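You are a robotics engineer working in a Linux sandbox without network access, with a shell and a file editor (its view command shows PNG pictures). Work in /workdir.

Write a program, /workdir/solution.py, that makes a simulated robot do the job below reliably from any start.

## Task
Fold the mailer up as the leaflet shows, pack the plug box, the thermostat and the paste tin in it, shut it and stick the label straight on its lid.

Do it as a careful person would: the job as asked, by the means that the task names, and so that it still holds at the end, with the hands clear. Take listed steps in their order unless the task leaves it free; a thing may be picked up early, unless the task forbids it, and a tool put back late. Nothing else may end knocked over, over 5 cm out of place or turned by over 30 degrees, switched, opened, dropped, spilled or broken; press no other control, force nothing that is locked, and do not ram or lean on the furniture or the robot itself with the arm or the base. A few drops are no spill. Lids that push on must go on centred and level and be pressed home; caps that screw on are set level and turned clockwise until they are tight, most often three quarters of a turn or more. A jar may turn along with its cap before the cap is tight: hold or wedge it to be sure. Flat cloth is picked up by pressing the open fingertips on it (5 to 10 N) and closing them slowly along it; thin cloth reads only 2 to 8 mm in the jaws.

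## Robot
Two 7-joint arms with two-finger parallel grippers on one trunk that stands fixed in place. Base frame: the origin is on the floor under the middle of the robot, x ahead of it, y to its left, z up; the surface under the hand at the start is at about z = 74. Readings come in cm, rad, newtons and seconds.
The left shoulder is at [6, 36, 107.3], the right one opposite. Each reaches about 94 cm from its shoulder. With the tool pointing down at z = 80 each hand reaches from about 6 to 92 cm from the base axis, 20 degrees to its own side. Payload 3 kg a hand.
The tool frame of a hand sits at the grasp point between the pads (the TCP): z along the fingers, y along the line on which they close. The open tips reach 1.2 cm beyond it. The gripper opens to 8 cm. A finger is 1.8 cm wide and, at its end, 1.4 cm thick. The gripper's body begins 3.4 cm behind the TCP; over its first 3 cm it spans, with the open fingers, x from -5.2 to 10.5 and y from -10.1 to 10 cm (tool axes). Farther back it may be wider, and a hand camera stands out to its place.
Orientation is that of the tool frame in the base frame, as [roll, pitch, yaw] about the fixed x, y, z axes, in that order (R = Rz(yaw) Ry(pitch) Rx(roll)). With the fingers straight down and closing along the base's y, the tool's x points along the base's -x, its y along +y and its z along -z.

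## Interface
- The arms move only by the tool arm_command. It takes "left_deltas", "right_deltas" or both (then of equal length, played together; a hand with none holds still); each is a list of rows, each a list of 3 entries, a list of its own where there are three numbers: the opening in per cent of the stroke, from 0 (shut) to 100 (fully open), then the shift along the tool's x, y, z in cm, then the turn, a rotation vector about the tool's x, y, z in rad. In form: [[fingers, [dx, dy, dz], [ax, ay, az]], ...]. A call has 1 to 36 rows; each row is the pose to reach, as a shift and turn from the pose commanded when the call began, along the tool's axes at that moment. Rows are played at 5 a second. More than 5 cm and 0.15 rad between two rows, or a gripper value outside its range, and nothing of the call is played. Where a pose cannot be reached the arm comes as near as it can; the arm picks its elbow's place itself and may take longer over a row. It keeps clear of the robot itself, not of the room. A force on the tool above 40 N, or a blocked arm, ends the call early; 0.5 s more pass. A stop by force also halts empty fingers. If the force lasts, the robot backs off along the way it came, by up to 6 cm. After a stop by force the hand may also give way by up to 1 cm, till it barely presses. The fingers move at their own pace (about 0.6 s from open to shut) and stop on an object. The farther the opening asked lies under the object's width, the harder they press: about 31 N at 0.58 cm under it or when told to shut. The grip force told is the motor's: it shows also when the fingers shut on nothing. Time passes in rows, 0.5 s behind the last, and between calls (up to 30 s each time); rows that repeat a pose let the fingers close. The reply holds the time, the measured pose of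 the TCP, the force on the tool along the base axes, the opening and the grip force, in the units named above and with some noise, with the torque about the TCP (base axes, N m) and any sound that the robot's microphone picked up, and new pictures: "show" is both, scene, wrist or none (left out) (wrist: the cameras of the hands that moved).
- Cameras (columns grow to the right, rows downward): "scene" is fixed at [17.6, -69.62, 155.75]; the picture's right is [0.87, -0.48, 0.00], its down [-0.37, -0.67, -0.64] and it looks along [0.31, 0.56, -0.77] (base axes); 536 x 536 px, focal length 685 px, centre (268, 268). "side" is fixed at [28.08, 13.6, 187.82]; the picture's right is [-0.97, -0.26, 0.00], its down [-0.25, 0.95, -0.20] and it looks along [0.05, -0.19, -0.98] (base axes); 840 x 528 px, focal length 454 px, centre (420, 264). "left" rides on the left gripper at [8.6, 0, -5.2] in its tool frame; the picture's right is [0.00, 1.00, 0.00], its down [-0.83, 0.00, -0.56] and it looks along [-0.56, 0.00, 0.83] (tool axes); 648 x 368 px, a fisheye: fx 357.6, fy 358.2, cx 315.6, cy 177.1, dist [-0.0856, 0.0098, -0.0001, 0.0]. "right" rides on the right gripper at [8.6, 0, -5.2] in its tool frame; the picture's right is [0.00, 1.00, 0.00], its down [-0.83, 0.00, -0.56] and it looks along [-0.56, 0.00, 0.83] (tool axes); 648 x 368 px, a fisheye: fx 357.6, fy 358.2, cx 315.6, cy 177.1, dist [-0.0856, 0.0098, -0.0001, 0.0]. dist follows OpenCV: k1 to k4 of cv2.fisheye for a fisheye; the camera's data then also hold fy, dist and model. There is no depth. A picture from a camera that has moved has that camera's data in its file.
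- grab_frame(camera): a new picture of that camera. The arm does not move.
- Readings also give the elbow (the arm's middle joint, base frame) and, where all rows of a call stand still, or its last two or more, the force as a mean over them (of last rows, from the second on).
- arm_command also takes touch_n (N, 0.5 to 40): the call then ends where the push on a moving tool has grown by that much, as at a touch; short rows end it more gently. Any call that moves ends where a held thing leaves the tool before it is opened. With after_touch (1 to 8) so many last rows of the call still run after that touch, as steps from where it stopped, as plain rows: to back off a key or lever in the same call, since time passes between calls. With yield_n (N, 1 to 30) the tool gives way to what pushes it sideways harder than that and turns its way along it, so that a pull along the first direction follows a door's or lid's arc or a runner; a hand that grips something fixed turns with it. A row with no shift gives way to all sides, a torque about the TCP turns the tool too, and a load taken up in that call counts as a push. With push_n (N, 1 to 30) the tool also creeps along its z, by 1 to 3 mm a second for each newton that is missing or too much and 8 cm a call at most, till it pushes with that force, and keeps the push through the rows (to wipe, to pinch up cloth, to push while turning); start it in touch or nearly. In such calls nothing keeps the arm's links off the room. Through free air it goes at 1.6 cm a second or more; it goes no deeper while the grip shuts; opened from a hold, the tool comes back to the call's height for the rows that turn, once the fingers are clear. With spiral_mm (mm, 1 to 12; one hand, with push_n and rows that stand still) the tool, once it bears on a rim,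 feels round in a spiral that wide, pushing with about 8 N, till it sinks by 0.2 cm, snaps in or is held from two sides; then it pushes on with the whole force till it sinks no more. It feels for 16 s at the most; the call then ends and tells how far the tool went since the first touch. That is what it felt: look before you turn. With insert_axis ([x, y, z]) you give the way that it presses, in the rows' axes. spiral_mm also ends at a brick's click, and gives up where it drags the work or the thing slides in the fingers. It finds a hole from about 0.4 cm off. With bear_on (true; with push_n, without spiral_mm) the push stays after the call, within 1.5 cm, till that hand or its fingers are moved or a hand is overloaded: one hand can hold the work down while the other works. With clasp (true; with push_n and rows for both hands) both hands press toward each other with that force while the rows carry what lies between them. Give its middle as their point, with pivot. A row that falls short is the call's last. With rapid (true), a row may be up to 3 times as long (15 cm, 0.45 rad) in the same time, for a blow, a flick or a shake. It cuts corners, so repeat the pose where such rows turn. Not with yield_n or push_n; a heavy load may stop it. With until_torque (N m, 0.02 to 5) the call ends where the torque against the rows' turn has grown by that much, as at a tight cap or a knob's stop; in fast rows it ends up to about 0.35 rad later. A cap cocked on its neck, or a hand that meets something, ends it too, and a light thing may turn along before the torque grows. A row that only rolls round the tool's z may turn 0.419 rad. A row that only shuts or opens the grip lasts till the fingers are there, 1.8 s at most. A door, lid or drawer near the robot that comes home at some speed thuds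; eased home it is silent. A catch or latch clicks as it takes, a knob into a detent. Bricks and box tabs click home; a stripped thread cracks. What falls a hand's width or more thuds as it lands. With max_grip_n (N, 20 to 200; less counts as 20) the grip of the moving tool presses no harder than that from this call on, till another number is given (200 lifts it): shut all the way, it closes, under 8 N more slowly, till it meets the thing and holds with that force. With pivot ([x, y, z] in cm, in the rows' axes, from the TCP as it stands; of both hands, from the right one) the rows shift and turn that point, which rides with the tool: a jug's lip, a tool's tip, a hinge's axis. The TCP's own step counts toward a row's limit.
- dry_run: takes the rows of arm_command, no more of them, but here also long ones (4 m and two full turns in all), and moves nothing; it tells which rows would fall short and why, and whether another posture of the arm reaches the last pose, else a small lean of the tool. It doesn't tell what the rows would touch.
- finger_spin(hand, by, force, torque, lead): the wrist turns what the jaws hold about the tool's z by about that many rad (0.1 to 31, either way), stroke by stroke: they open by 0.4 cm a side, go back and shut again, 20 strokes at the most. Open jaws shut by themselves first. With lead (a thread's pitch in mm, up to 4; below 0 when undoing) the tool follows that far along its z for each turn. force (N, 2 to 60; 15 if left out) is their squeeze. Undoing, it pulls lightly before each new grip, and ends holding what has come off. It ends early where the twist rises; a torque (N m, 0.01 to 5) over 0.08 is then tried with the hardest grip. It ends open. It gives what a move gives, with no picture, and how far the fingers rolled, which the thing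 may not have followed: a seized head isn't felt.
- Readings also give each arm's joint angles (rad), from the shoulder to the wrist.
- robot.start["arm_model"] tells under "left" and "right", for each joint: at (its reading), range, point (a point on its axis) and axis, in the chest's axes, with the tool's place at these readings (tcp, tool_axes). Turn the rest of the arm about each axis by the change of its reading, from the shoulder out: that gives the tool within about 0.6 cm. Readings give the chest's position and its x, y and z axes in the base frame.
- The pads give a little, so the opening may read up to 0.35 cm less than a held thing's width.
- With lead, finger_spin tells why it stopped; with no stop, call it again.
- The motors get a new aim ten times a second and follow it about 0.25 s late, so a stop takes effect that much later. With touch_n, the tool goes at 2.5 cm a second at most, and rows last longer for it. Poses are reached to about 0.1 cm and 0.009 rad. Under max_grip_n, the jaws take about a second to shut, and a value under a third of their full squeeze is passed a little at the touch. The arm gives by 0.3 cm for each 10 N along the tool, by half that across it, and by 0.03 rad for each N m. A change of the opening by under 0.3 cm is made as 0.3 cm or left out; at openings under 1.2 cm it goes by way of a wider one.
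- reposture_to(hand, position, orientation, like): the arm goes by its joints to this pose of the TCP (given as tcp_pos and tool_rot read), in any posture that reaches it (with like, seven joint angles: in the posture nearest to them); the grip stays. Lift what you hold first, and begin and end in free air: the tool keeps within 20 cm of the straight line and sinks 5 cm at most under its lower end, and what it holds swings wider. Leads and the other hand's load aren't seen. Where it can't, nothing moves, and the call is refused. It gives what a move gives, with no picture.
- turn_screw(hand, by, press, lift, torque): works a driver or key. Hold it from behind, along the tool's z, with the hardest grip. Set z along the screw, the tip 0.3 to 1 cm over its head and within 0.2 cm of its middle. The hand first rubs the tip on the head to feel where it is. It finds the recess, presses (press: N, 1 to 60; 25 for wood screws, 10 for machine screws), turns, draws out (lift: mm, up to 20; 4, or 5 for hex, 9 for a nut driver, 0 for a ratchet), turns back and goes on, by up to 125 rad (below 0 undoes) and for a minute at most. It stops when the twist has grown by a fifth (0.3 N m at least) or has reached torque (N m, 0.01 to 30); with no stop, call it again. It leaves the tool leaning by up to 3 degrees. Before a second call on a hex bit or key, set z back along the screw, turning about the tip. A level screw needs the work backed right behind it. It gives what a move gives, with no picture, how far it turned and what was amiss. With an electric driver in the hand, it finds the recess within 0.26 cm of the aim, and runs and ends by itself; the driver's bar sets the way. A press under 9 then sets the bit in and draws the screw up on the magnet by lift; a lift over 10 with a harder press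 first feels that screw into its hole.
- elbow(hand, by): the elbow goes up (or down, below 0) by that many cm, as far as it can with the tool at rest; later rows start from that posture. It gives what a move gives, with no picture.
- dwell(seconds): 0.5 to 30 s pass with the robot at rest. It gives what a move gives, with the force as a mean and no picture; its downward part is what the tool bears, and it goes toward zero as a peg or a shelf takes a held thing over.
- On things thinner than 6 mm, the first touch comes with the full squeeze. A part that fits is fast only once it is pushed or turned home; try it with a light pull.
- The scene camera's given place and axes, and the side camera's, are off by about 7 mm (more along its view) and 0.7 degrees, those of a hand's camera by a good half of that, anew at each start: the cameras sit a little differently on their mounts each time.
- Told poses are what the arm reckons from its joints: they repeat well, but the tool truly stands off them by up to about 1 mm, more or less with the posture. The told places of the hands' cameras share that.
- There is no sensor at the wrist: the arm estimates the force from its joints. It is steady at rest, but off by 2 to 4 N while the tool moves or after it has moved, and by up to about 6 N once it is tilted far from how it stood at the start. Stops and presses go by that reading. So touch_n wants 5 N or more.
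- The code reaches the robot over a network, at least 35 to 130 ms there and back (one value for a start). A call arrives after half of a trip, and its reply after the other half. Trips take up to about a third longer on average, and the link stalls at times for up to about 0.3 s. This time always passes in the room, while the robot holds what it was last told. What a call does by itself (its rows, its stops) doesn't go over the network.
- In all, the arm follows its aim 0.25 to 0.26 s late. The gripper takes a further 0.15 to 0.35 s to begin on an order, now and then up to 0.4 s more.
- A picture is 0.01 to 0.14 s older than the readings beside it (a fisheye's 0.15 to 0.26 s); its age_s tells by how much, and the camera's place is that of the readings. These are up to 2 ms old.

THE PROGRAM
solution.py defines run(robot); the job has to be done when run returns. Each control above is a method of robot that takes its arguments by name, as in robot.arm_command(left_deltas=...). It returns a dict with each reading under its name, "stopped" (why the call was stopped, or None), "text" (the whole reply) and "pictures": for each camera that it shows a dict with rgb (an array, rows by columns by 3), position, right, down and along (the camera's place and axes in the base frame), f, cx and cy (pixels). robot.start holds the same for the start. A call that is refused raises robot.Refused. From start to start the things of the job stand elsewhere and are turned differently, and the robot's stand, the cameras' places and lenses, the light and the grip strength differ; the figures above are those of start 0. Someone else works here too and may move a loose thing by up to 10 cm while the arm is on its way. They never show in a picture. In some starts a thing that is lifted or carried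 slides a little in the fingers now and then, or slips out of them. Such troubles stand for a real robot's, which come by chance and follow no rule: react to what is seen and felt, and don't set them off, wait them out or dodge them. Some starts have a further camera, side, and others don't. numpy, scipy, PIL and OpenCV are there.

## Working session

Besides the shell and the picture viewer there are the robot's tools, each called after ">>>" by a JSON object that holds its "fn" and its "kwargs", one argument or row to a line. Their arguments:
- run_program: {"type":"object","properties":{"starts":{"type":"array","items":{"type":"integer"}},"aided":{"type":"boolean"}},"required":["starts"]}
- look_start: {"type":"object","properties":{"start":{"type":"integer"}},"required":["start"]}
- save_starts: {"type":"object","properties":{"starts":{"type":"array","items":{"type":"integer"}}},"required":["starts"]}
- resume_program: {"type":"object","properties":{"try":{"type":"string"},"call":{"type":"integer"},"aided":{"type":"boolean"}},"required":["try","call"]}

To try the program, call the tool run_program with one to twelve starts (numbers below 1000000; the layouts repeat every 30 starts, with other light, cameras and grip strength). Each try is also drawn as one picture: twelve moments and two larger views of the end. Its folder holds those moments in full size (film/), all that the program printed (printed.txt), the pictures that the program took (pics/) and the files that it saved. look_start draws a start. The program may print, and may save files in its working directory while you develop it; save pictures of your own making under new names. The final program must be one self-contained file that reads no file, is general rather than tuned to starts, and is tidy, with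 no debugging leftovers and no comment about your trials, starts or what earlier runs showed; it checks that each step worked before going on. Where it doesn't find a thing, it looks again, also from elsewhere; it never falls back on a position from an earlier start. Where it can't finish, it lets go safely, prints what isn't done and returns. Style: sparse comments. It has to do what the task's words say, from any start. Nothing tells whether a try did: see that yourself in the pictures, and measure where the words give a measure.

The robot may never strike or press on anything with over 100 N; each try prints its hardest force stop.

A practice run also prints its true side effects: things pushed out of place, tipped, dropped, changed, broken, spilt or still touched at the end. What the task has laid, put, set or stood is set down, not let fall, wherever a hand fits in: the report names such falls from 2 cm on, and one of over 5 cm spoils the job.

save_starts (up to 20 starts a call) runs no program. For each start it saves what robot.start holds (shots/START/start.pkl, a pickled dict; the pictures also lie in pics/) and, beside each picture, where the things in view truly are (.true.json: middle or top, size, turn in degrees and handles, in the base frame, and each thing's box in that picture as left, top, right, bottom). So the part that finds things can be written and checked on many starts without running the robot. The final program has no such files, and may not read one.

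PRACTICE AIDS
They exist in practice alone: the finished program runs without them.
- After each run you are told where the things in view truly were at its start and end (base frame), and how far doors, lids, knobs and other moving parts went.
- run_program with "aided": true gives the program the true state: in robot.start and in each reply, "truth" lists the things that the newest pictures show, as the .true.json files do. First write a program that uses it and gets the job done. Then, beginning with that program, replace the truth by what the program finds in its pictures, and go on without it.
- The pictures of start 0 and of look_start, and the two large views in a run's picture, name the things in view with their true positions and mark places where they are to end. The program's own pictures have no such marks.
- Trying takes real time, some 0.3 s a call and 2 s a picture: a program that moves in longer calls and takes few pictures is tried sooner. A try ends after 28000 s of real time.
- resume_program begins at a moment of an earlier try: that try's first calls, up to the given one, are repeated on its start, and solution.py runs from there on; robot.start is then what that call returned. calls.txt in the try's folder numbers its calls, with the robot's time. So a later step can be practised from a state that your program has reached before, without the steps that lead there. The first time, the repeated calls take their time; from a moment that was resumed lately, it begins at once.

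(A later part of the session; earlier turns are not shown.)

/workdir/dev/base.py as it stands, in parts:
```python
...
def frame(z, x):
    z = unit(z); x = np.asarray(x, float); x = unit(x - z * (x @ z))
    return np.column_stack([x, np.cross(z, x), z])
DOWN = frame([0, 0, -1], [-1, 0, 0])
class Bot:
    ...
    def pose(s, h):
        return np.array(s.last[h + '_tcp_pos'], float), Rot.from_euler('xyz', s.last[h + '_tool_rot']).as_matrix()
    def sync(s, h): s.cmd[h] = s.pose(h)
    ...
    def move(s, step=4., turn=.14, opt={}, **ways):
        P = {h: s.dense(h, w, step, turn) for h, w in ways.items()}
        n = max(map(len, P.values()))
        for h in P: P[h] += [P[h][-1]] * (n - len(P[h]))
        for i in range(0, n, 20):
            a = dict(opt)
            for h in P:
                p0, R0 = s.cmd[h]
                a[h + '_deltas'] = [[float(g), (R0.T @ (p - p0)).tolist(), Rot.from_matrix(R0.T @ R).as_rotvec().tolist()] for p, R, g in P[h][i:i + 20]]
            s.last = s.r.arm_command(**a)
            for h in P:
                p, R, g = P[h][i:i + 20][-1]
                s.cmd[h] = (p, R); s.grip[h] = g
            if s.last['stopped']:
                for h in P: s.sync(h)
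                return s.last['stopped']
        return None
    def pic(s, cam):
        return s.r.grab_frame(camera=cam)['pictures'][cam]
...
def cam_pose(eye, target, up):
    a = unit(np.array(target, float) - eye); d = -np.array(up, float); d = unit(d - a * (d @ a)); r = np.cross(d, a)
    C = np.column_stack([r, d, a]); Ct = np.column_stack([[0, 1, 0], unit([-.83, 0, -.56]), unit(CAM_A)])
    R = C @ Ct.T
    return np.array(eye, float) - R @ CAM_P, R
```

View /workdir/pics/a.png

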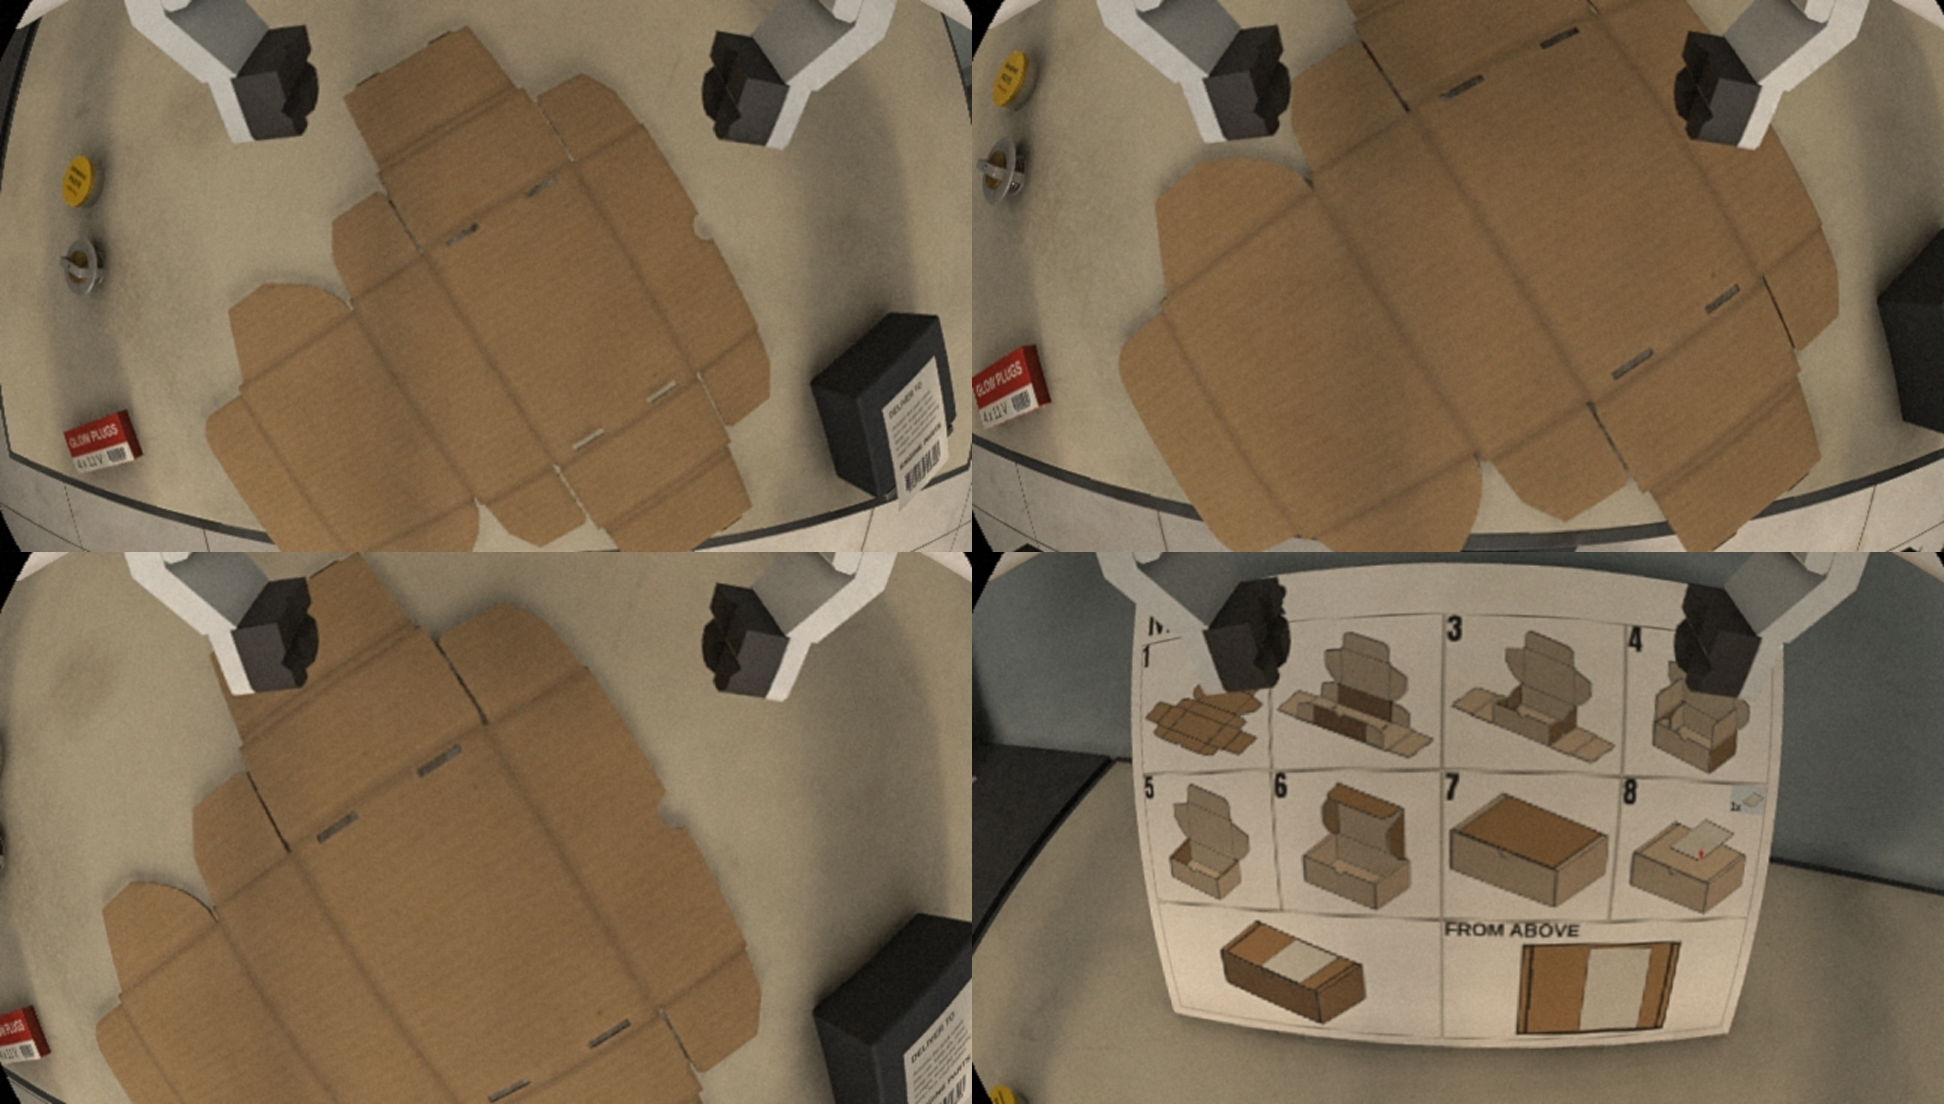

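```bash
cd /workdir; cat > dev/e2.py <<'EOF'
def run(robot):
    b = Bot(robot)
    def look(h, eye, tgt, up, g=100):
        p, R = cam_pose(np.array(eye, float), tgt, up)
        st = b.move(**{h: [(p, R, g)]}); b.move(**{h: [(p, R, g)]})
        P, Q = b.pose(h)
        print(h, eye, st, 'err', np.round(P - p, 2), np.round(Rot.from_matrix(Q.T @ R).magnitude(), 3))
        return b.pic(h)
    b.move(left=[([35, 45, 110], DOWN)])
    look('right', [70, 0, 108], [92, 5, 86], [0, 0, -1])
    look('right', [75, 10, 106], [95, 16, 92], [0, 0, -1])
    look('right', [78, -6, 106], [98, -3, 92], [0, 0, -1])
    look('right', [76, -6, 93], [88, -3, 79], [0, 0, -1])
    look('right', [73, 12, 93], [85, 15, 79], [0, 0, -1])
    look('right', [45, -20, 110], [45.01, -20, 74], [-1, 0, 0])
    # feeder
    look('right', [39, -37, 99], [39.01, -37, 74], [-1, 0, 0])
    look('right', [25, -43, 93], [39, -37, 80], [0, 0, -1])
    look('right', [45, -20, 110], [45.01, -20, 74], [-1, 0, 0])
    # the left gripper from all sides
    b.move(left=[([50, 5, 110], frame([0, -1, 0], [-1, 0, 0]), 100)], right=[([50, -40, 125], DOWN)])
    print(b.last['text'])
    look('right', [50, 6, 135], [50.01, 6, 110], [-1, 0, 0])
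    b.move(left=[([50, 5, 110], frame([0, -1, 0], [0, 0, -1]), 100)])
    look('right', [50, 6, 135], [50.01, 6, 110], [-1, 0, 0])
    look('right', [50, 5, 127], [50.01, 5, 110], [-1, 0, 0])
    b.move(left=[([50, 5, 110], frame([0, -1, 0], [0, 0, -1]), 0)] * 5)
    look('right', [50, 5, 127], [50.01, 5, 110], [-1, 0, 0])
    b.move(left=[([50, 5, 110], frame([0, -1, 0], [-1, 0, 0]), 0)] * 5)
    look('right', [50, 5, 128], [50.01, 5, 110], [-1, 0, 0])
    print(b.last['text'])
    b.pic('scene'); b.pic('left')
EOF
cat dev/base.py dev/e2.py > solution.py
cat > dev/geo.py <<'EOF'
import json, glob, pickle, numpy as np, cv2
def load(f):
    c = json.load(open(f.replace('.png', '.json'))); c['rgb'] = cv2.imread(f)[:, :, ::-1].copy(); return c
def project(c, P):
    D = np.asarray(P, float) - np.array(c['position'])
    x, y, z = D @ np.array(c['right']), D @ np.array(c['down']), D @ np.array(c['along'])
    if c.get('model') == 'fisheye':
        r = np.hypot(x, y) + 1e-9; t = np.arctan2(r, z); k = c['dist']
        d = t * (1 + k[0] * t**2 + k[1] * t**4 + k[2] * t**6 + k[3] * t**8)
        return np.stack([c['cx'] + c['f'] * d * x / r, c['cy'] + c['fy'] * d * y / r], -1)
    return np.stack([c['cx'] + c['f'] * x / z, c['cy'] + c['f'] * y / z], -1)
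def rect(c, o, u, v, ur, vr, s, grid=1, lab=2):
    """picture of the plane o + a u + b v; a to the right, b up"""
    a = np.arange(ur[0], ur[1], 1 / s); b = np.arange(vr[1], vr[0], -1 / s)
    A, B = np.meshgrid(a, b)
    q = project(c, np.array(o) + A[..., None] * np.array(u) + B[..., None] * np.array(v)).astype(np.float32) - 0.5
    im = cv2.remap(np.ascontiguousarray(c['rgb'][:, :, ::-1]), q[..., 0], q[..., 1], cv2.INTER_CUBIC)
    if grid:
        for x in np.arange(np.ceil(ur[0]), ur[1], grid):
            for y in np.arange(np.ceil(vr[0]), vr[1], grid):
                cv2.circle(im, (int(round((x - ur[0]) * s)), int(round((vr[1] - y) * s))), 1, (0, 255, 255) if (x % 5 or y % 5) else (0, 0, 255), -1)
        for x in np.arange(np.ceil(ur[0]), ur[1], 1):
            if x % lab == 0: cv2.putText(im, '%d' % x, (int((x - ur[0]) * s) - 6, im.shape[0] - 4), 0, .4, (0, 255, 0), 1)
        for y in np.arange(np.ceil(vr[0]), vr[1], 1):
            if y % lab == 0: cv2.putText(im, '%d' % y, (2, int((vr[1] - y) * s) + 4), 0, .4, (0, 255, 0), 1)
    return im
EOF
python3 -c "
import json,numpy as np
# mean hinge geometry in the mailer frame
from collections import defaultdict
D=defaultdict(list)
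for i in range(30):
    T={}
    for c in ['scene','side','left','right']:
        try: d=json.load(open('shots/%d/pics/000_%s.true.json'%(i,c)))
        except: continue
        for t in d['things']: T.setdefault(t['name'],t)
    m=T['mailer']; a=np.radians(m['yaw']); R=np.array([[np.cos(a),-np.sin(a),0],[np.sin(a),np.cos(a),0],[0,0,1]]); o=np.array(m['centre'])
    for n,t in T.items():
        if n.startswith('mailer ') and 'pivot' in t:
            D[n].append(np.r_[R.T@(np.array(t['pivot'])-o),R.T@(np.array(t['centre'])-o),R.T@np.array(t['axis']), R.T@(np.array(t.get('handles',[o])[0])-o)])
    D['inside'].append(R.T@(np.array(T['mailer inside']['top'])-o))
    if 'label feeder' in T:
        m=T['label']; a=np.radians(m['yaw']); R=np.array([[np.cos(a),-np.sin(a),0],[np.sin(a),np.cos(a),0],[0,0,1]]); o=np.array(m['centre'])
        D['feeder'].append(R.T@(np.array(T['label feeder']['centre'])-o))
np.set_printoptions(suppress=True,precision=2,linewidth=200)
for n in sorted(D): print(n.ljust(26),len(D[n]),np.mean(D[n],0), np.std(D[n],0).max().round(2))
"
```

```text
feeder                     21 [ 0.    2.61 -3.8 ] 0.04
inside                     30 [0.  0.4 0.2] 0.05
mailer back wall           18 [ 0.01  6.15  0.   -0.01  9.43  0.    1.   -0.    0.    0.    0.    0.  ] 0.06
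mailer front wall          15 [-0.01 -6.13  0.   -0.   -9.35  0.   -1.    0.    0.    0.    0.    0.  ] 0.07
mailer left back ear       13 [ -8.98   9.48   0.   -11.75   9.29   0.     0.     1.     0.   -13.93   8.89   0.  ] 0.08
mailer left front ear      13 [ -9.02  -9.46   0.   -11.76  -9.25   0.     0.     1.     0.   -13.95  -8.87   0.  ] 0.07
mailer left inner wall     19 [-16.52   0.     0.   -19.72  -0.01   0.    -0.     1.     0.   -22.14  -0.     0.  ] 0.11
mailer left lid wing       12 [ -8.22  18.48   0.   -10.65  18.72   0.    -0.     1.     0.   -13.02  19.99   0.  ] 0.11
mailer left outer wall     14 [ -9.35   0.02   0.   -12.6    0.02   0.     0.     1.     0.     0.     0.     0.  ] 0.06
mailer left wall top       18 [-15.83  -0.01   0.   -16.19   0.02   0.    -0.     1.     0.     0.     0.     0.  ] 0.08
mailer lid                 13 [ 0.   12.66  0.    0.02 18.67  0.01  1.   -0.    0.    0.    0.    0.  ] 0.1
mailer right back ear      23 [ 8.98  9.49  0.   11.73  9.27  0.    0.   -1.    0.   13.94  8.87  0.  ] 0.08
mailer right front ear     23 [ 9.   -9.46  0.   11.74 -9.27  0.    0.   -1.    0.   13.94 -8.86  0.  ] 0.08
mailer right inner wall    21 [16.51  0.01  0.   19.72  0.    0.    0.   -1.    0.   22.15  0.01  0.  ] 0.12
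mailer right lid wing      20 [ 8.22 18.49  0.01 10.64 18.73  0.01 -0.   -1.    0.   13.   20.    0.01] 0.11
mailer right outer wall    24 [ 9.32  0.01  0.   12.6   0.    0.    0.   -1.    0.    0.    0.    0.  ] 0.07
mailer right wall top      23 [15.83  0.02  0.   16.18  0.03  0.    0.   -1.    0.    0.    0.    0.  ] 0.08
mailer tuck flap           10 [ 0.03 24.63  0.01  0.03 27.53  0.01  1.   -0.    0.    0.05 29.63  0.01] 0.11
```

>>> {"fn": "run_program", "kwargs": {
  "starts": [0]
}}

```text
start 0: the program ran to its end; ended at 53 s after 49 calls; force stops 0; side effects: none; picture: runs/004_start0/film.png
truly, at the start (base frame, cm): mailer middle [50.2, -6.7, 74.1], turned 32.0 degrees; plug box middle [36.8, 36.4, 74.9], turned -70.0 degrees; mailer inside top [50.0, -6.3, 74.3], turned 32.0 degrees; thermostat middle [53.7, 36.0, 76.2], turned 71.0 degrees; paste tin middle [61.8, 37.8, 75.2], turned -117.0 degrees; label middle [39.9, -37.1, 81.5], turned -61.0 degrees; mailer front wall middle [55.2, -14.6, 74.1], turned to 0.0 degrees (shut 90.0, open 0.0); mailer right front ear middle [65.1, -8.3, 74.1], turned to -0.0 degrees (shut 90.0, open 0.0); mailer left front ear middle [45.1, -20.7, 74.1], turned to -0.0 degrees (shut 90.0, open 0.0); mailer right outer wall middle [60.9, 0.0, 74.1], turned to 0.0 degrees (shut 90.0, open 0.0); mailer right lid wing middle [49.3, 14.9, 74.1], turned to 0.0 degrees (shut 90.0, open 0.0); mailer left outer wall middle [39.5, -13.3, 74.1], turned to 0.0 degrees (shut 90.0, open 0.0); mailer right wall top middle [63.9, 1.9, 74.1], turned to 0.0 degrees (shut 90.0, open 0.0); mailer back wall middle [45.2, 1.3, 74.1], turned to -0.0 degrees (shut 90.0, open 0.0); mailer tuck flap middle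 [35.6, 16.7, 74.1], turned to -0.0 degrees (shut 90.0, open 0.0); mailer left wall top middle [36.5, -15.2, 74.1], turned to 0.0 degrees (shut 90.0, open 0.0)
truly, at the end (base frame, cm): mailer middle [50.2, -6.7, 74.1], turned 32.0 degrees; plug box middle [36.8, 36.4, 74.9], turned -70.0 degrees; mailer inside top [50.0, -6.3, 74.3], turned 32.0 degrees; thermostat middle [53.7, 36.0, 76.2], turned 71.0 degrees; paste tin middle [61.8, 37.8, 75.2], turned -117.0 degrees; label middle [39.9, -37.1, 81.5], turned -61.0 degrees; mailer right back ear middle [55.2, 7.4, 74.1], turned to 0.0 degrees (shut 90.0, open 0.0); mailer back wall middle [45.2, 1.3, 74.1], turned to -0.0 degrees (shut 90.0, open 0.0); mailer right lid wing middle [49.3, 14.9, 74.1], turned to 0.0 degrees (shut 90.0, open 0.0); mailer lid middle [40.3, 9.2, 74.1], turned to -0.0 degrees (shut 90.0, open 0.0); mailer right outer wall middle [60.9, 0.0, 74.1], turned to 0.0 degrees (shut 90.0, open 0.0); mailer right wall top middle [63.9, 1.9, 74.1], turned to 0.0 degrees (shut 90.0, open 0.0); mailer right inner wall middle [66.9, 3.8, 74.1], turned to 0.0 degrees (shut 90.0, open 0.0); mailer left back ear middle [35.3, -5.0, 74.1], turned to 0.0 degrees (shut 90.0, open 0.0); mailer tuck flap middle [35.6, 16.7, 74.1], turned to -0.0 degrees (shut 90.0, open 0.0); mailer left lid wing middle [31.3, 3.6, 74.1], turned to 0.0 degrees (shut 90.0, open 0.0)
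truly, parts that move: mailer front wall turns from 90 (shut) to 0 (open) degrees: 0 at the start, 0 to 0 on the way, 0 at the end; mailer right front ear turns from 90 (shut) to 0 (open) degrees: -0 at the start, -0 to -0 on the way, -0 at the end; mailer left front ear turns from 90 (shut) to 0 (open) degrees: -0 at the start, -0 to -0 on the way, -0 at the end; mailer right outer wall turns from 90 (shut) to 0 (open) degrees: 0 at the start, 0 to 0 on the way, 0 at the end; mailer right lid wing turns from 90 (shut) to 0 (open) degrees: 0 at the start, 0 to 0 on the way, 0 at the end; mailer left outer wall turns from 90 (shut) to 0 (open) degrees: 0 at the start, 0 to 0 on the way, 0 at the end; mailer right wall top turns from 90 (shut) to 0 (open) degrees: 0 at the start, 0 to 0 on the way, 0 at the end; mailer back wall turns from 90 (shut) to 0 (open) degrees: -0 at the start, -0 to -0 on the way, -0 at the end
right [70, 0, 108] None err [-0.03  0.03 -0.01] 0.002
right [75, 10, 106] None err [-5.   -9.98  0.21] 0.177
right [78, -6, 106] None err [ -6.06 -10.15   0.44] 0.178
right [76, -6, 93] None err [ -8.51 -10.55   1.14] 0.172
right [73, 12, 93] None err [ -7.38 -10.43   0.71] 0.172
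right [45, -20, 110] None err [-6.91 -7.74  7.35] 0.177
right [39, -37, 99] None err [-9.63 -7.7   9.28] 0.175
right [25, -43, 93] None err [-9.14 -7.04 10.83] 0.213
right [45, -20, 110] None err [-6.06 -7.97  6.69] 0.212
clock: 32.4
left_tcp_pos: [50.01, 5.06, 109.99]
left_tool_rot: [-1.576, 0.003, 3.14]
left_wrist_force: [0.3, 4.8, 2.6]
left_torque: [-0.09, -0.22, 0.2]
left_grip_width: 8.0
left_grasp_force: 0.1
left_joint angles: [0.688, -0.031, -0.421, 2.421, 1.754, 1.377, -0.843]
left_elbow: [13.19, 34.49, 139.08]
right_tcp_pos: [47.14, -46.91, 132.17]
right_tool_rot: [-3.089, -0.19, 3.059]
right_wrist_force: [-0.1, -0.2, -0.3]
right_torque: [0.23, 0.13, -0.12]
right_grip_width: 8.0
right_grasp_force: 0.1
right_joint angles: [1.164, -0.538, -0.949, 1.611, -0.452, 2.033, 0.237]
right_elbow: [7.4, -49.71, 136.88]
left joints allow a turn about the tool's z of: [2.793, -2.793]
right joints allow a turn about the tool's z of: [2.094, -4.712]
chest position: [-0.01, 0.02, 107.3]
chest axes: [[1.0, -0.0001, 0.0001], [0.0001, 1.0, -0.0001], [-0.0001, 0.0001, 1.0]]
right [50, 6, 135] None err [ -1.32 -18.1    4.36] 0.104
right [50, 6, 135] None err [ -1.32 -18.09   4.36] 0.104
right [50, 5, 127] None err [ -1.85 -18.54   4.47] 0.106
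right [50, 5, 127] None err [ -1.85 -18.55   4.47] 0.107
right [50, 5, 128] None err [ -1.82 -18.46   4.43] 0.105
clock: 52.9
left_tcp_pos: [49.99, 5.03, 110.01]
left_tool_rot: [-1.573, 0.001, -3.14]
left_wrist_force: [1.5, 4.2, 2.4]
left_mean force: [1.45, 4.22, 2.44]
left_torque: [0.05, -0.27, 0.34]
left_grip_width: 0.0
left_grasp_force: 24.0
left_joint angles: [0.616, -0.033, -0.349, 2.424, 1.761, 1.379, -0.843]
left_elbow: [13.11, 34.39, 139.11]
right_tcp_pos: [52.41, -13.46, 123.31]
right_tool_rot: [-3.073, -0.646, 3.03]
right_wrist_force: [-1.9, -0.1, 0.6]
right_mean force: [-1.83, -0.14, 0.72]
right_torque: [0.1, -0.3, -0.33]
right_grip_width: 8.0
right_grasp_force: 0.1
right_joint angles: [1.129, 0.602, -1.237, 1.148, 0.632, 2.388, 0.183]
right_elbow: [21.69, -21.1, 131.81]
right joints allow a turn about the tool's z of: [2.269, -4.014]
chest position: [-0.0, -0.0, 107.3]
chest axes: [[1.0, 0.0, 0.0], [0.0, 1.0, 0.0], [0.0, 0.0, 1.0]]
```

```bash
cd /workdir; python3 -c "
import cv2,numpy as np,glob
fs=sorted(glob.glob('runs/004_start0/pics/*right.png'))
print(fs)
ims=[cv2.rotate(cv2.imread(f),cv2.ROTATE_180) for f in fs[1:]]
ims+=[np.zeros_like(ims[0])]*(-len(ims)%3)
cv2.imwrite('pics/a.png',np.vstack([np.hstack(ims[i:i+3]) for i in range(0,len(ims),3)]))
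"
```

```text
['runs/004_start0/pics/000_right.png', 'runs/004_start0/pics/004_right.png', 'runs/004_start0/pics/008_right.png', 'runs/004_start0/pics/011_right.png', 'runs/004_start0/pics/015_right.png', 'runs/004_start0/pics/018_right.png', 'runs/004_start0/pics/022_right.png', 'runs/004_start0/pics/025_right.png', 'runs/004_start0/pics/029_right.png', 'runs/004_start0/pics/032_right.png', 'runs/004_start0/pics/037_right.png', 'runs/004_start0/pics/042_right.png', 'runs/004_start0/pics/045_right.png', 'runs/004_start0/pics/050_right.png', 'runs/004_start0/pics/055_right.png']
```

View /workdir/pics/a.png

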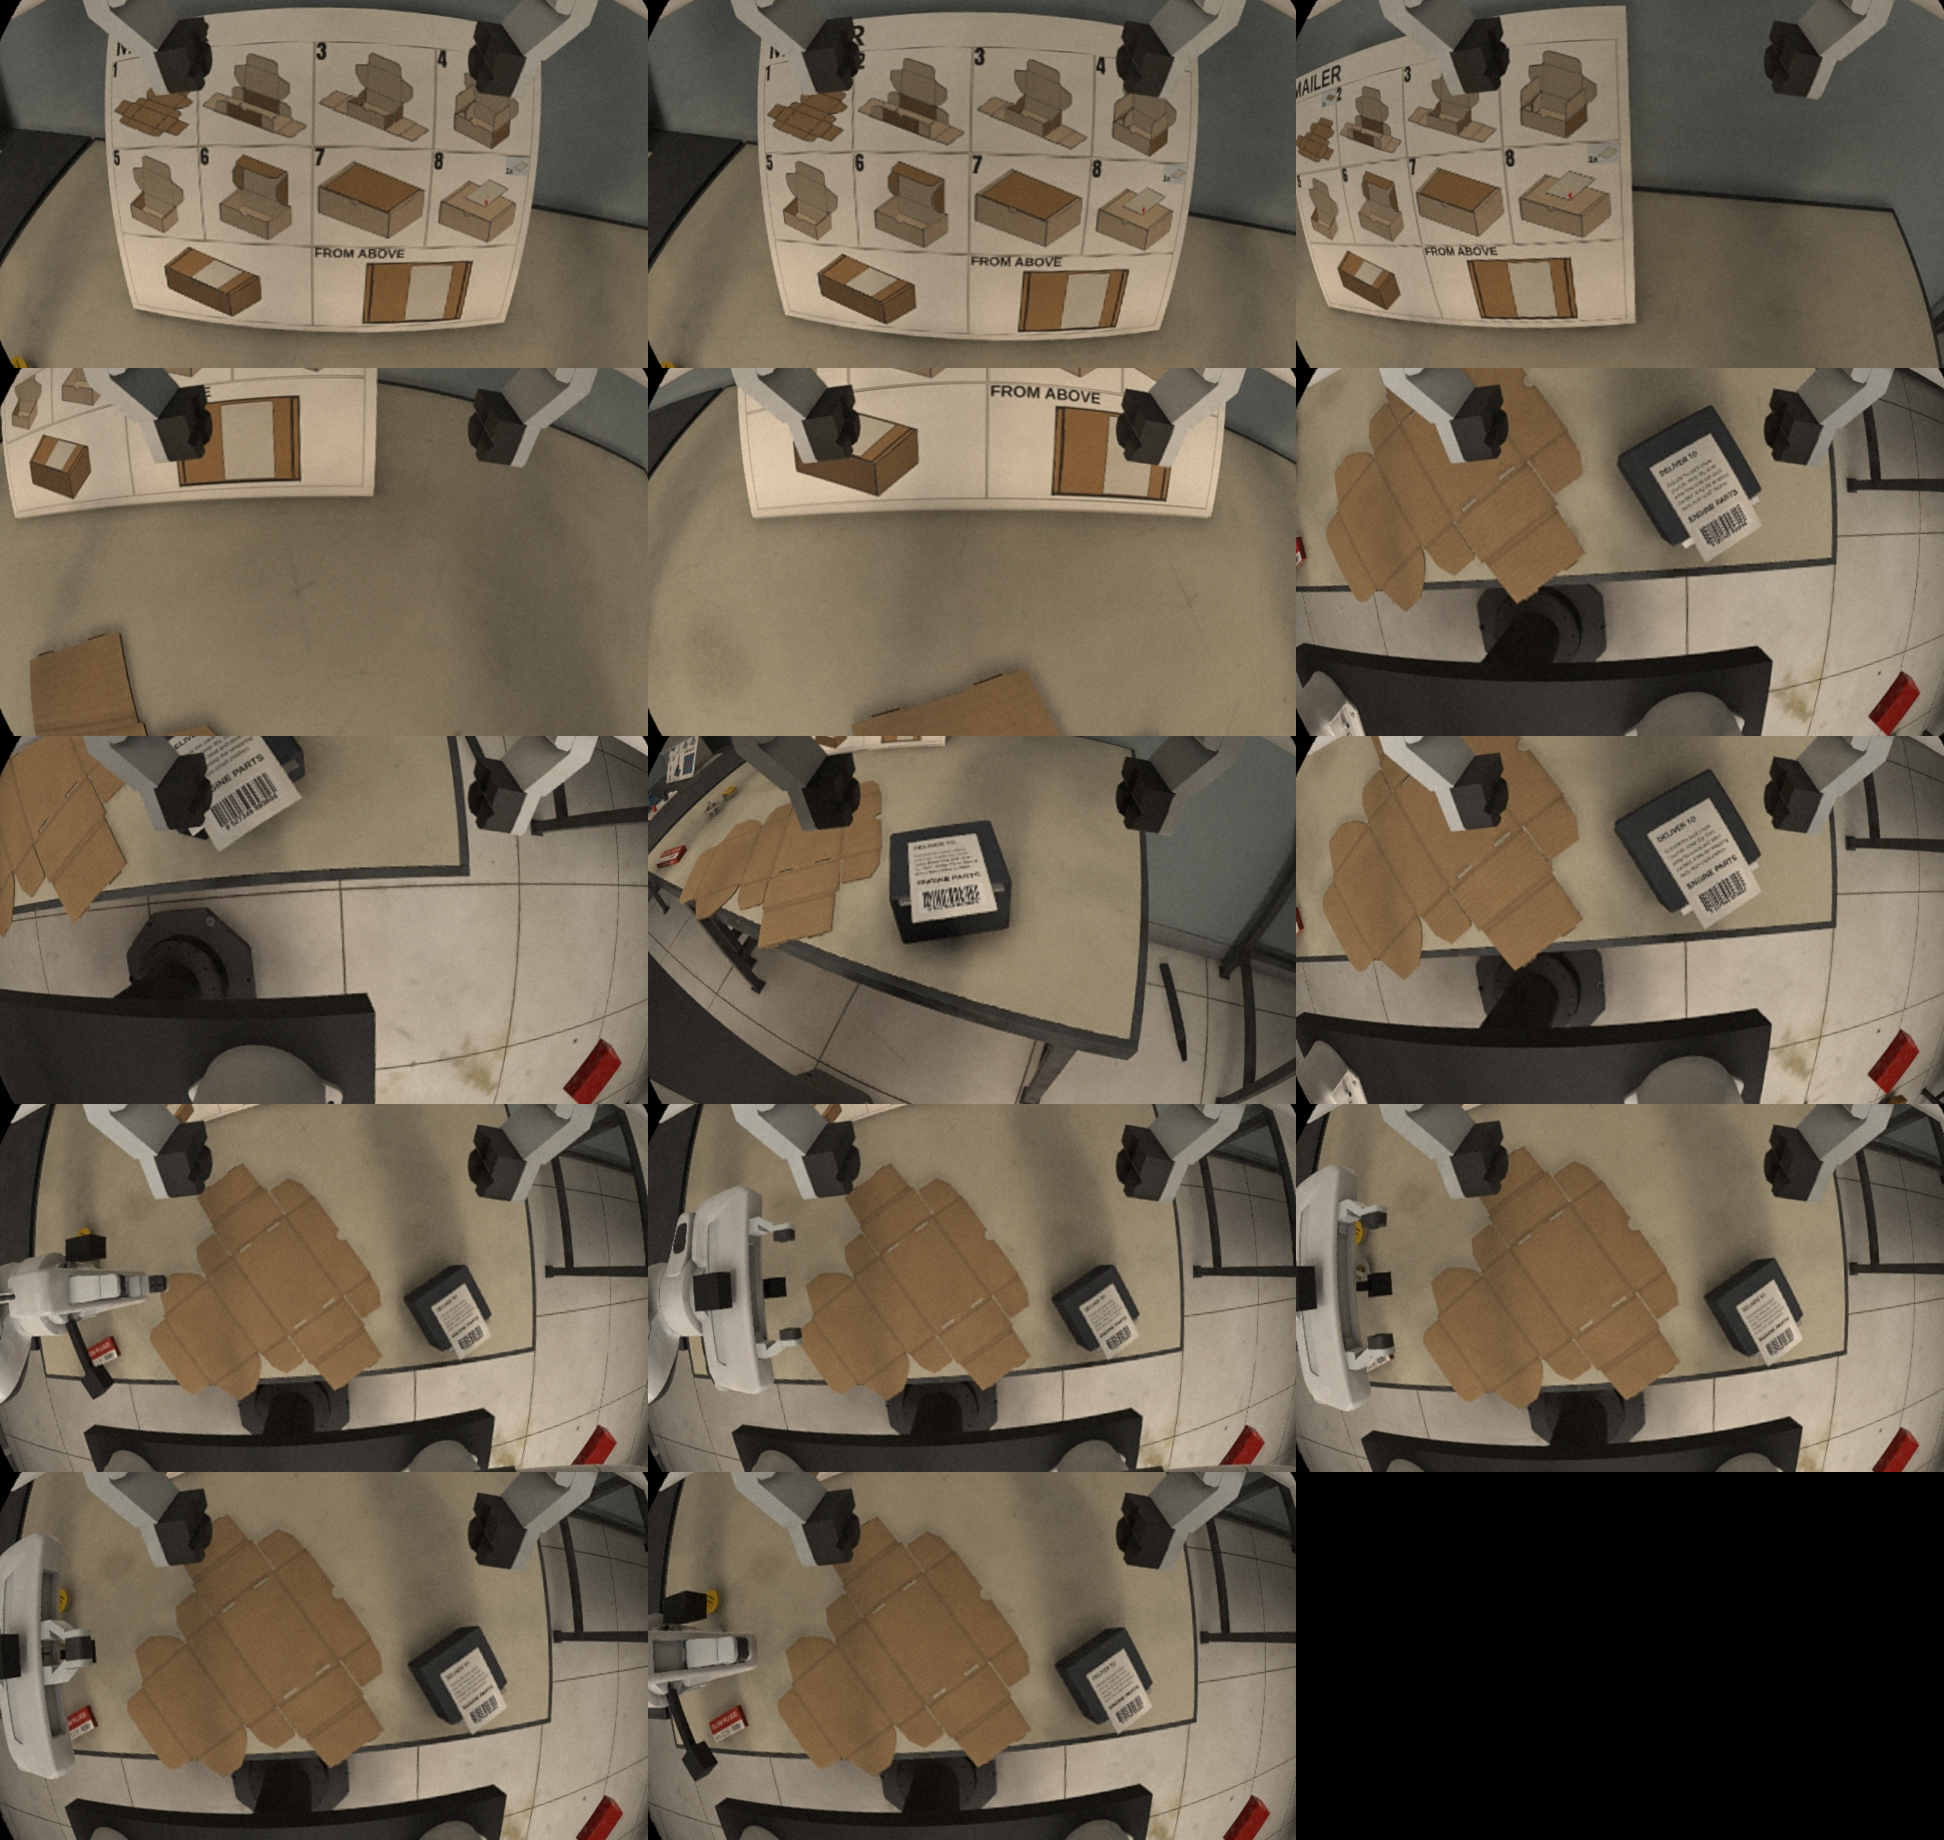

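```bash
cd /workdir; python3 - <<'EOF'
s=open('dev/base.py').read()
s=s.replace("""            if s.last['stopped']:""","""            if 'short' in s.last['text']:
                print([l for l in s.last['text'].split('\\n') if 'short' in l])
            for h in P:
                if np.linalg.norm(s.pose(h)[0] - s.cmd[h][0]) > 1.2: print('resync', h, s.last['text'][:300]); s.sync(h)
            if s.last['stopped']:""")
open('dev/base.py','w').write(s)
EOF
cat > dev/e3.py <<'EOF'
def run(robot):
    b = Bot(robot)
    log = {}
    def look(h, eye, tgt, up, name, g=100):
        p, R = cam_pose(np.array(eye, float), tgt, up)
        st = b.move(**{h: [(p, R, g)]}); b.move(**{h: [(p, R, g)]})
        P, Q = b.pose(h)
        print(h, eye, st, 'err', np.round(P - p, 2), np.round(Rot.from_matrix(Q.T @ R).magnitude(), 3))
        log[name] = (b.pic(h), b.pose('left'))
    b.move(left=[([55, 0, 95], frame([0, -1, 0], [-1, 0, 0]), 100)], right=[([50, -30, 115], DOWN)])
    look('right', [53, 3, 119], [53.01, 3, 95], [0, -1, 0], 'side_open')
    b.move(left=[([55, 0, 95], frame([0, -1, 0], [-1, 0, 0]), 0)] * 5)
    look('right', [55, 0, 110], [55.01, 0, 95], [0, 1, 0], 'side_shut')
    look('right', [55, 0, 120], [55.01, 0, 95], [0, 1, 0], 'tmp')
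    b.move(left=[([55, 0, 95], frame([0, -1, 0], [0, 0, 1]), 0)] * 5)
    look('right', [55, 3, 121], [55.01, 3, 95], [0, 1, 0], 'front_far')
    look('right', [55, -1, 111], [55.01, -1, 95], [0, 1, 0], 'front_shut')
    b.move(left=[([55, 0, 95], frame([0, -1, 0], [0, 0, 1]), 100)] * 5)
    look('right', [55, -1, 111], [55.01, -1, 95], [0, 1, 0], 'front_open')
    b.move(left=[([55, 0, 95], frame([0, -1, 0], [0, 0, 1]), 30)] * 5)
    look('right', [55, -1, 111], [55.01, -1, 95], [0, 1, 0], 'front_30')
    log['scene'] = (b.pic('scene'), b.pose('left'))
    pickle.dump(log, open('grip.pkl', 'wb'))
EOF
cat dev/base.py dev/e3.py > solution.py
python3 - <<'EOF'
import sys; sys.path.insert(0,'dev')
from geo import *
a=np.radians(32); u=np.array([np.cos(a),np.sin(a),0]); v=np.array([-np.sin(a),np.cos(a),0]); o=[50.2,-6.7,74.3]
c=load('runs/003_start0/pics/007_right.png'); i1=rect(c,o,u,v,(-1,25),(-15,33),28)
c=load('runs/003_start0/pics/005_right.png'); i2=rect(c,o,u,v,(-1,25),(-15,33),28)
cv2.imwrite('pics/a.png',np.hstack([i1,i2]))
EOF
```

```text
(no output)
```

>>> {"fn": "run_program", "kwargs": {
  "starts": [0],
  "aided": true
}}

```text
start 0: the program ran to its end; ended at 37 s after 27 calls; force stops 1, the hardest at 40 N; side effects: none; picture: runs/005_start0/film.png
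truly, at the start (base frame, cm): mailer middle [50.2, -6.7, 74.1], turned 32.0 degrees; plug box middle [36.8, 36.4, 74.9], turned -70.0 degrees; mailer inside top [50.0, -6.3, 74.3], turned 32.0 degrees; thermostat middle [53.7, 36.0, 76.2], turned 71.0 degrees; paste tin middle [61.8, 37.8, 75.2], turned -117.0 degrees; label middle [39.9, -37.1, 81.5], turned -61.0 degrees; mailer front wall middle [55.2, -14.6, 74.1], turned to 0.0 degrees (shut 90.0, open 0.0); mailer right front ear middle [65.1, -8.3, 74.1], turned to -0.0 degrees (shut 90.0, open 0.0); mailer left front ear middle [45.1, -20.7, 74.1], turned to -0.0 degrees (shut 90.0, open 0.0); mailer right outer wall middle [60.9, 0.0, 74.1], turned to 0.0 degrees (shut 90.0, open 0.0); mailer right lid wing middle [49.3, 14.9, 74.1], turned to 0.0 degrees (shut 90.0, open 0.0); mailer left outer wall middle [39.5, -13.3, 74.1], turned to 0.0 degrees (shut 90.0, open 0.0); mailer right wall top middle [63.9, 1.9, 74.1], turned to 0.0 degrees (shut 90.0, open 0.0); mailer back wall middle [45.2, 1.3, 74.1], turned to -0.0 degrees (shut 90.0, open 0.0); mailer tuck flap middle [35.6, 16.7, 74.1], turned to -0.0 degrees (shut 90.0, open 0.0); mailer left wall top middle [36.5, -15.2, 74.1], turned to 0.0 degrees (shut 90.0, open 0.0)
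truly, at the end (base frame, cm): mailer middle [50.2, -6.7, 74.1], turned 32.0 degrees; plug box middle [36.8, 36.4, 74.9], turned -70.0 degrees; mailer inside top [50.0, -6.3, 74.3], turned 32.0 degrees; thermostat middle [53.7, 36.0, 76.2], turned 71.0 degrees; paste tin middle [61.8, 37.8, 75.2], turned -117.0 degrees; label middle [39.9, -37.1, 81.5], turned -61.0 degrees; mailer right outer wall middle [60.9, 0.0, 74.1], turned to 0.0 degrees (shut 90.0, open 0.0); mailer right back ear middle [55.2, 7.4, 74.1], turned to 0.0 degrees (shut 90.0, open 0.0); mailer back wall middle [45.2, 1.3, 74.1], turned to -0.0 degrees (shut 90.0, open 0.0); mailer right wall top middle [63.9, 1.9, 74.1], turned to 0.0 degrees (shut 90.0, open 0.0); mailer right inner wall middle [66.9, 3.8, 74.1], turned to 0.0 degrees (shut 90.0, open 0.0); mailer right front ear middle [65.1, -8.3, 74.1], turned to -0.0 degrees (shut 90.0, open 0.0); mailer front wall middle [55.2, -14.6, 74.1], turned to 0.0 degrees (shut 90.0, open 0.0); mailer right lid wing middle [49.3, 14.9, 74.1], turned to 0.0 degrees (shut 90.0, open 0.0); mailer lid middle [40.3, 9.2, 74.1], turned to -0.0 degrees (shut 90.0, open 0.0); mailer left back ear middle [35.3, -5.0, 74.1], turned to 0.0 degrees (shut 90.0, open 0.0)
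truly, parts that move: mailer front wall turns from 90 (shut) to 0 (open) degrees: 0 at the start, 0 to 0 on the way, 0 at the end; mailer right front ear turns from 90 (shut) to 0 (open) degrees: -0 at the start, -0 to -0 on the way, -0 at the end; mailer left front ear turns from 90 (shut) to 0 (open) degrees: -0 at the start, -0 to -0 on the way, -0 at the end; mailer right outer wall turns from 90 (shut) to 0 (open) degrees: 0 at the start, 0 to 0 on the way, 0 at the end; mailer right lid wing turns from 90 (shut) to 0 (open) degrees: 0 at the start, 0 to 0 on the way, 0 at the end; mailer left outer wall turns from 90 (shut) to 0 (open) degrees: 0 at the start, 0 to 0 on the way, 0 at the end; mailer right wall top turns from 90 (shut) to 0 (open) degrees: 0 at the start, 0 to 0 on the way, 0 at the end; mailer back wall turns from 90 (shut) to 0 (open) degrees: -0 at the start, -0 to -0 on the way, -0 at the end
right [53, 3, 119] None err [ 0.03  0.01 -0.03] 0.004
resync right clock: 16.0
left_tcp_pos: [54.6, -0.54, 94.11]
left_tool_rot: [-1.578, 0.03, -3.129]
left_wrist_force: [0.7, 4.0, 2.0]
left_torque: [-0.04, -0.03, 0.26]
left_grip_width: 1.01
left_grasp_force: 0.0
left_joint angles: [0.264, 0.464, 0.086, 2.178, 1.864, 1.367, -1.138]
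left_elbow: [26.61, 29.72, 131.9]
right [55, 0, 110] stopped in row 16 (left hand): the force on the tool passed its limit at 40 N (the readings are from after the stop) (hand on the other arm); the commanded pose is now the measured one err [-0.09  0.18  0.11] 0.007
right [55, 0, 120] None err [-0.02  0.2   0.04] 0.005
right [55, 3, 121] None err [-0.08  0.24  0.06] 0.008
right [55, -1, 111] None err [-0.1   0.16  0.08] 0.008
right [55, -1, 111] None err [-0.1   0.15  0.08] 0.008
right [55, -1, 111] None err [-0.1   0.15  0.08] 0.008
```

View /workdir/pics/a.png

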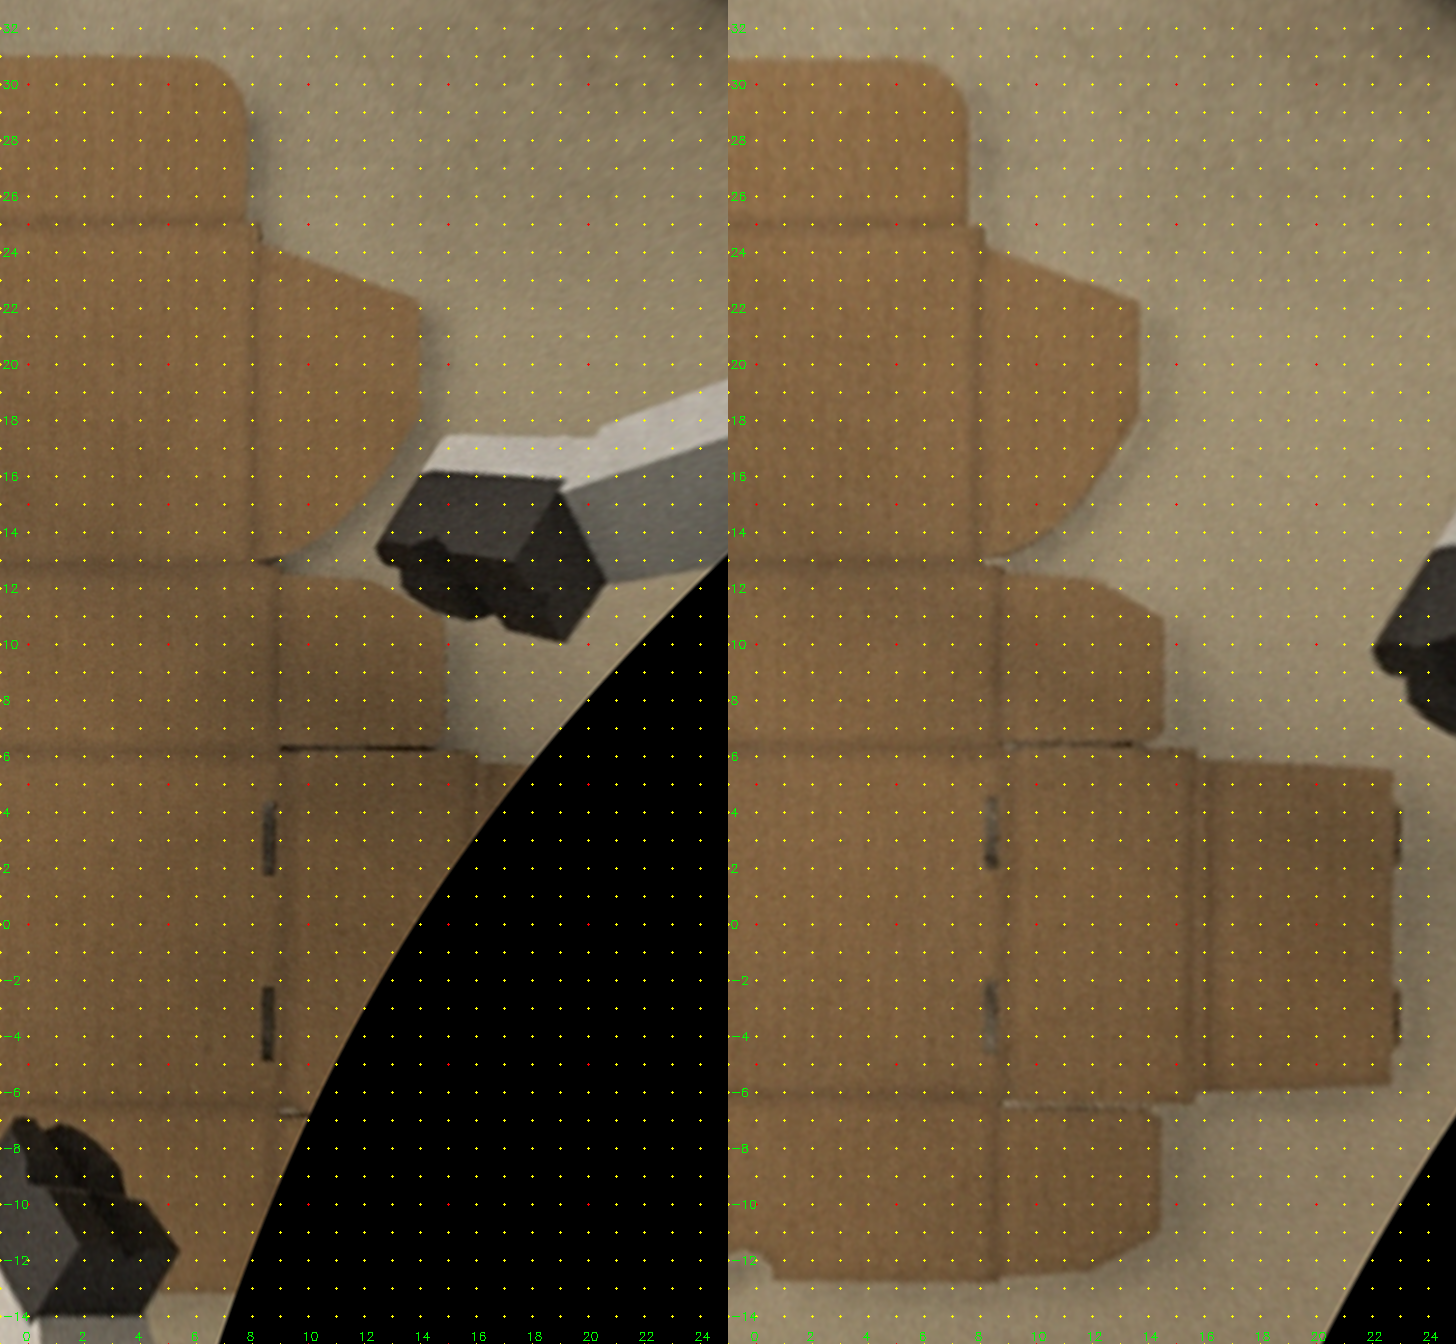

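```bash
cd /workdir; ls runs/005_start0 ; python3 - <<'EOF'
import sys; sys.path.insert(0,'dev')
from geo import *
import os
L=pickle.load(open('runs/005_start0/grip.pkl','rb'))
def tool(name,o,ax,ur,vr,s):
    c,(p,R)=L[name]
    return rect(c,p+R@np.array(o,float),R[:,ax[0]]*ax[2],R[:,ax[1]]*ax[3],ur,vr,s,lab=1)
a=tool('front_shut',[0.9,0,0],(1,2,1,1),(-6,6),(-6,3),70)
b=tool('front_open',[0.9,0,0],(1,2,1,1),(-2,10),(-6,3),70)
c=tool('front_far',[1.5,0,0],(1,2,1,1),(-14,14),(-20,3),30)
d=tool('side_open',[0,0,0],(0,2,1,1),(-14,14),(-20,3),30)
cv2.imwrite('pics/a.png',np.vstack([np.hstack([a,b]),np.hstack([c,d])]))
EOF
```

```text
calls.txt
film
film.png
grip.pkl
pics
printed.txt
solution.py
```

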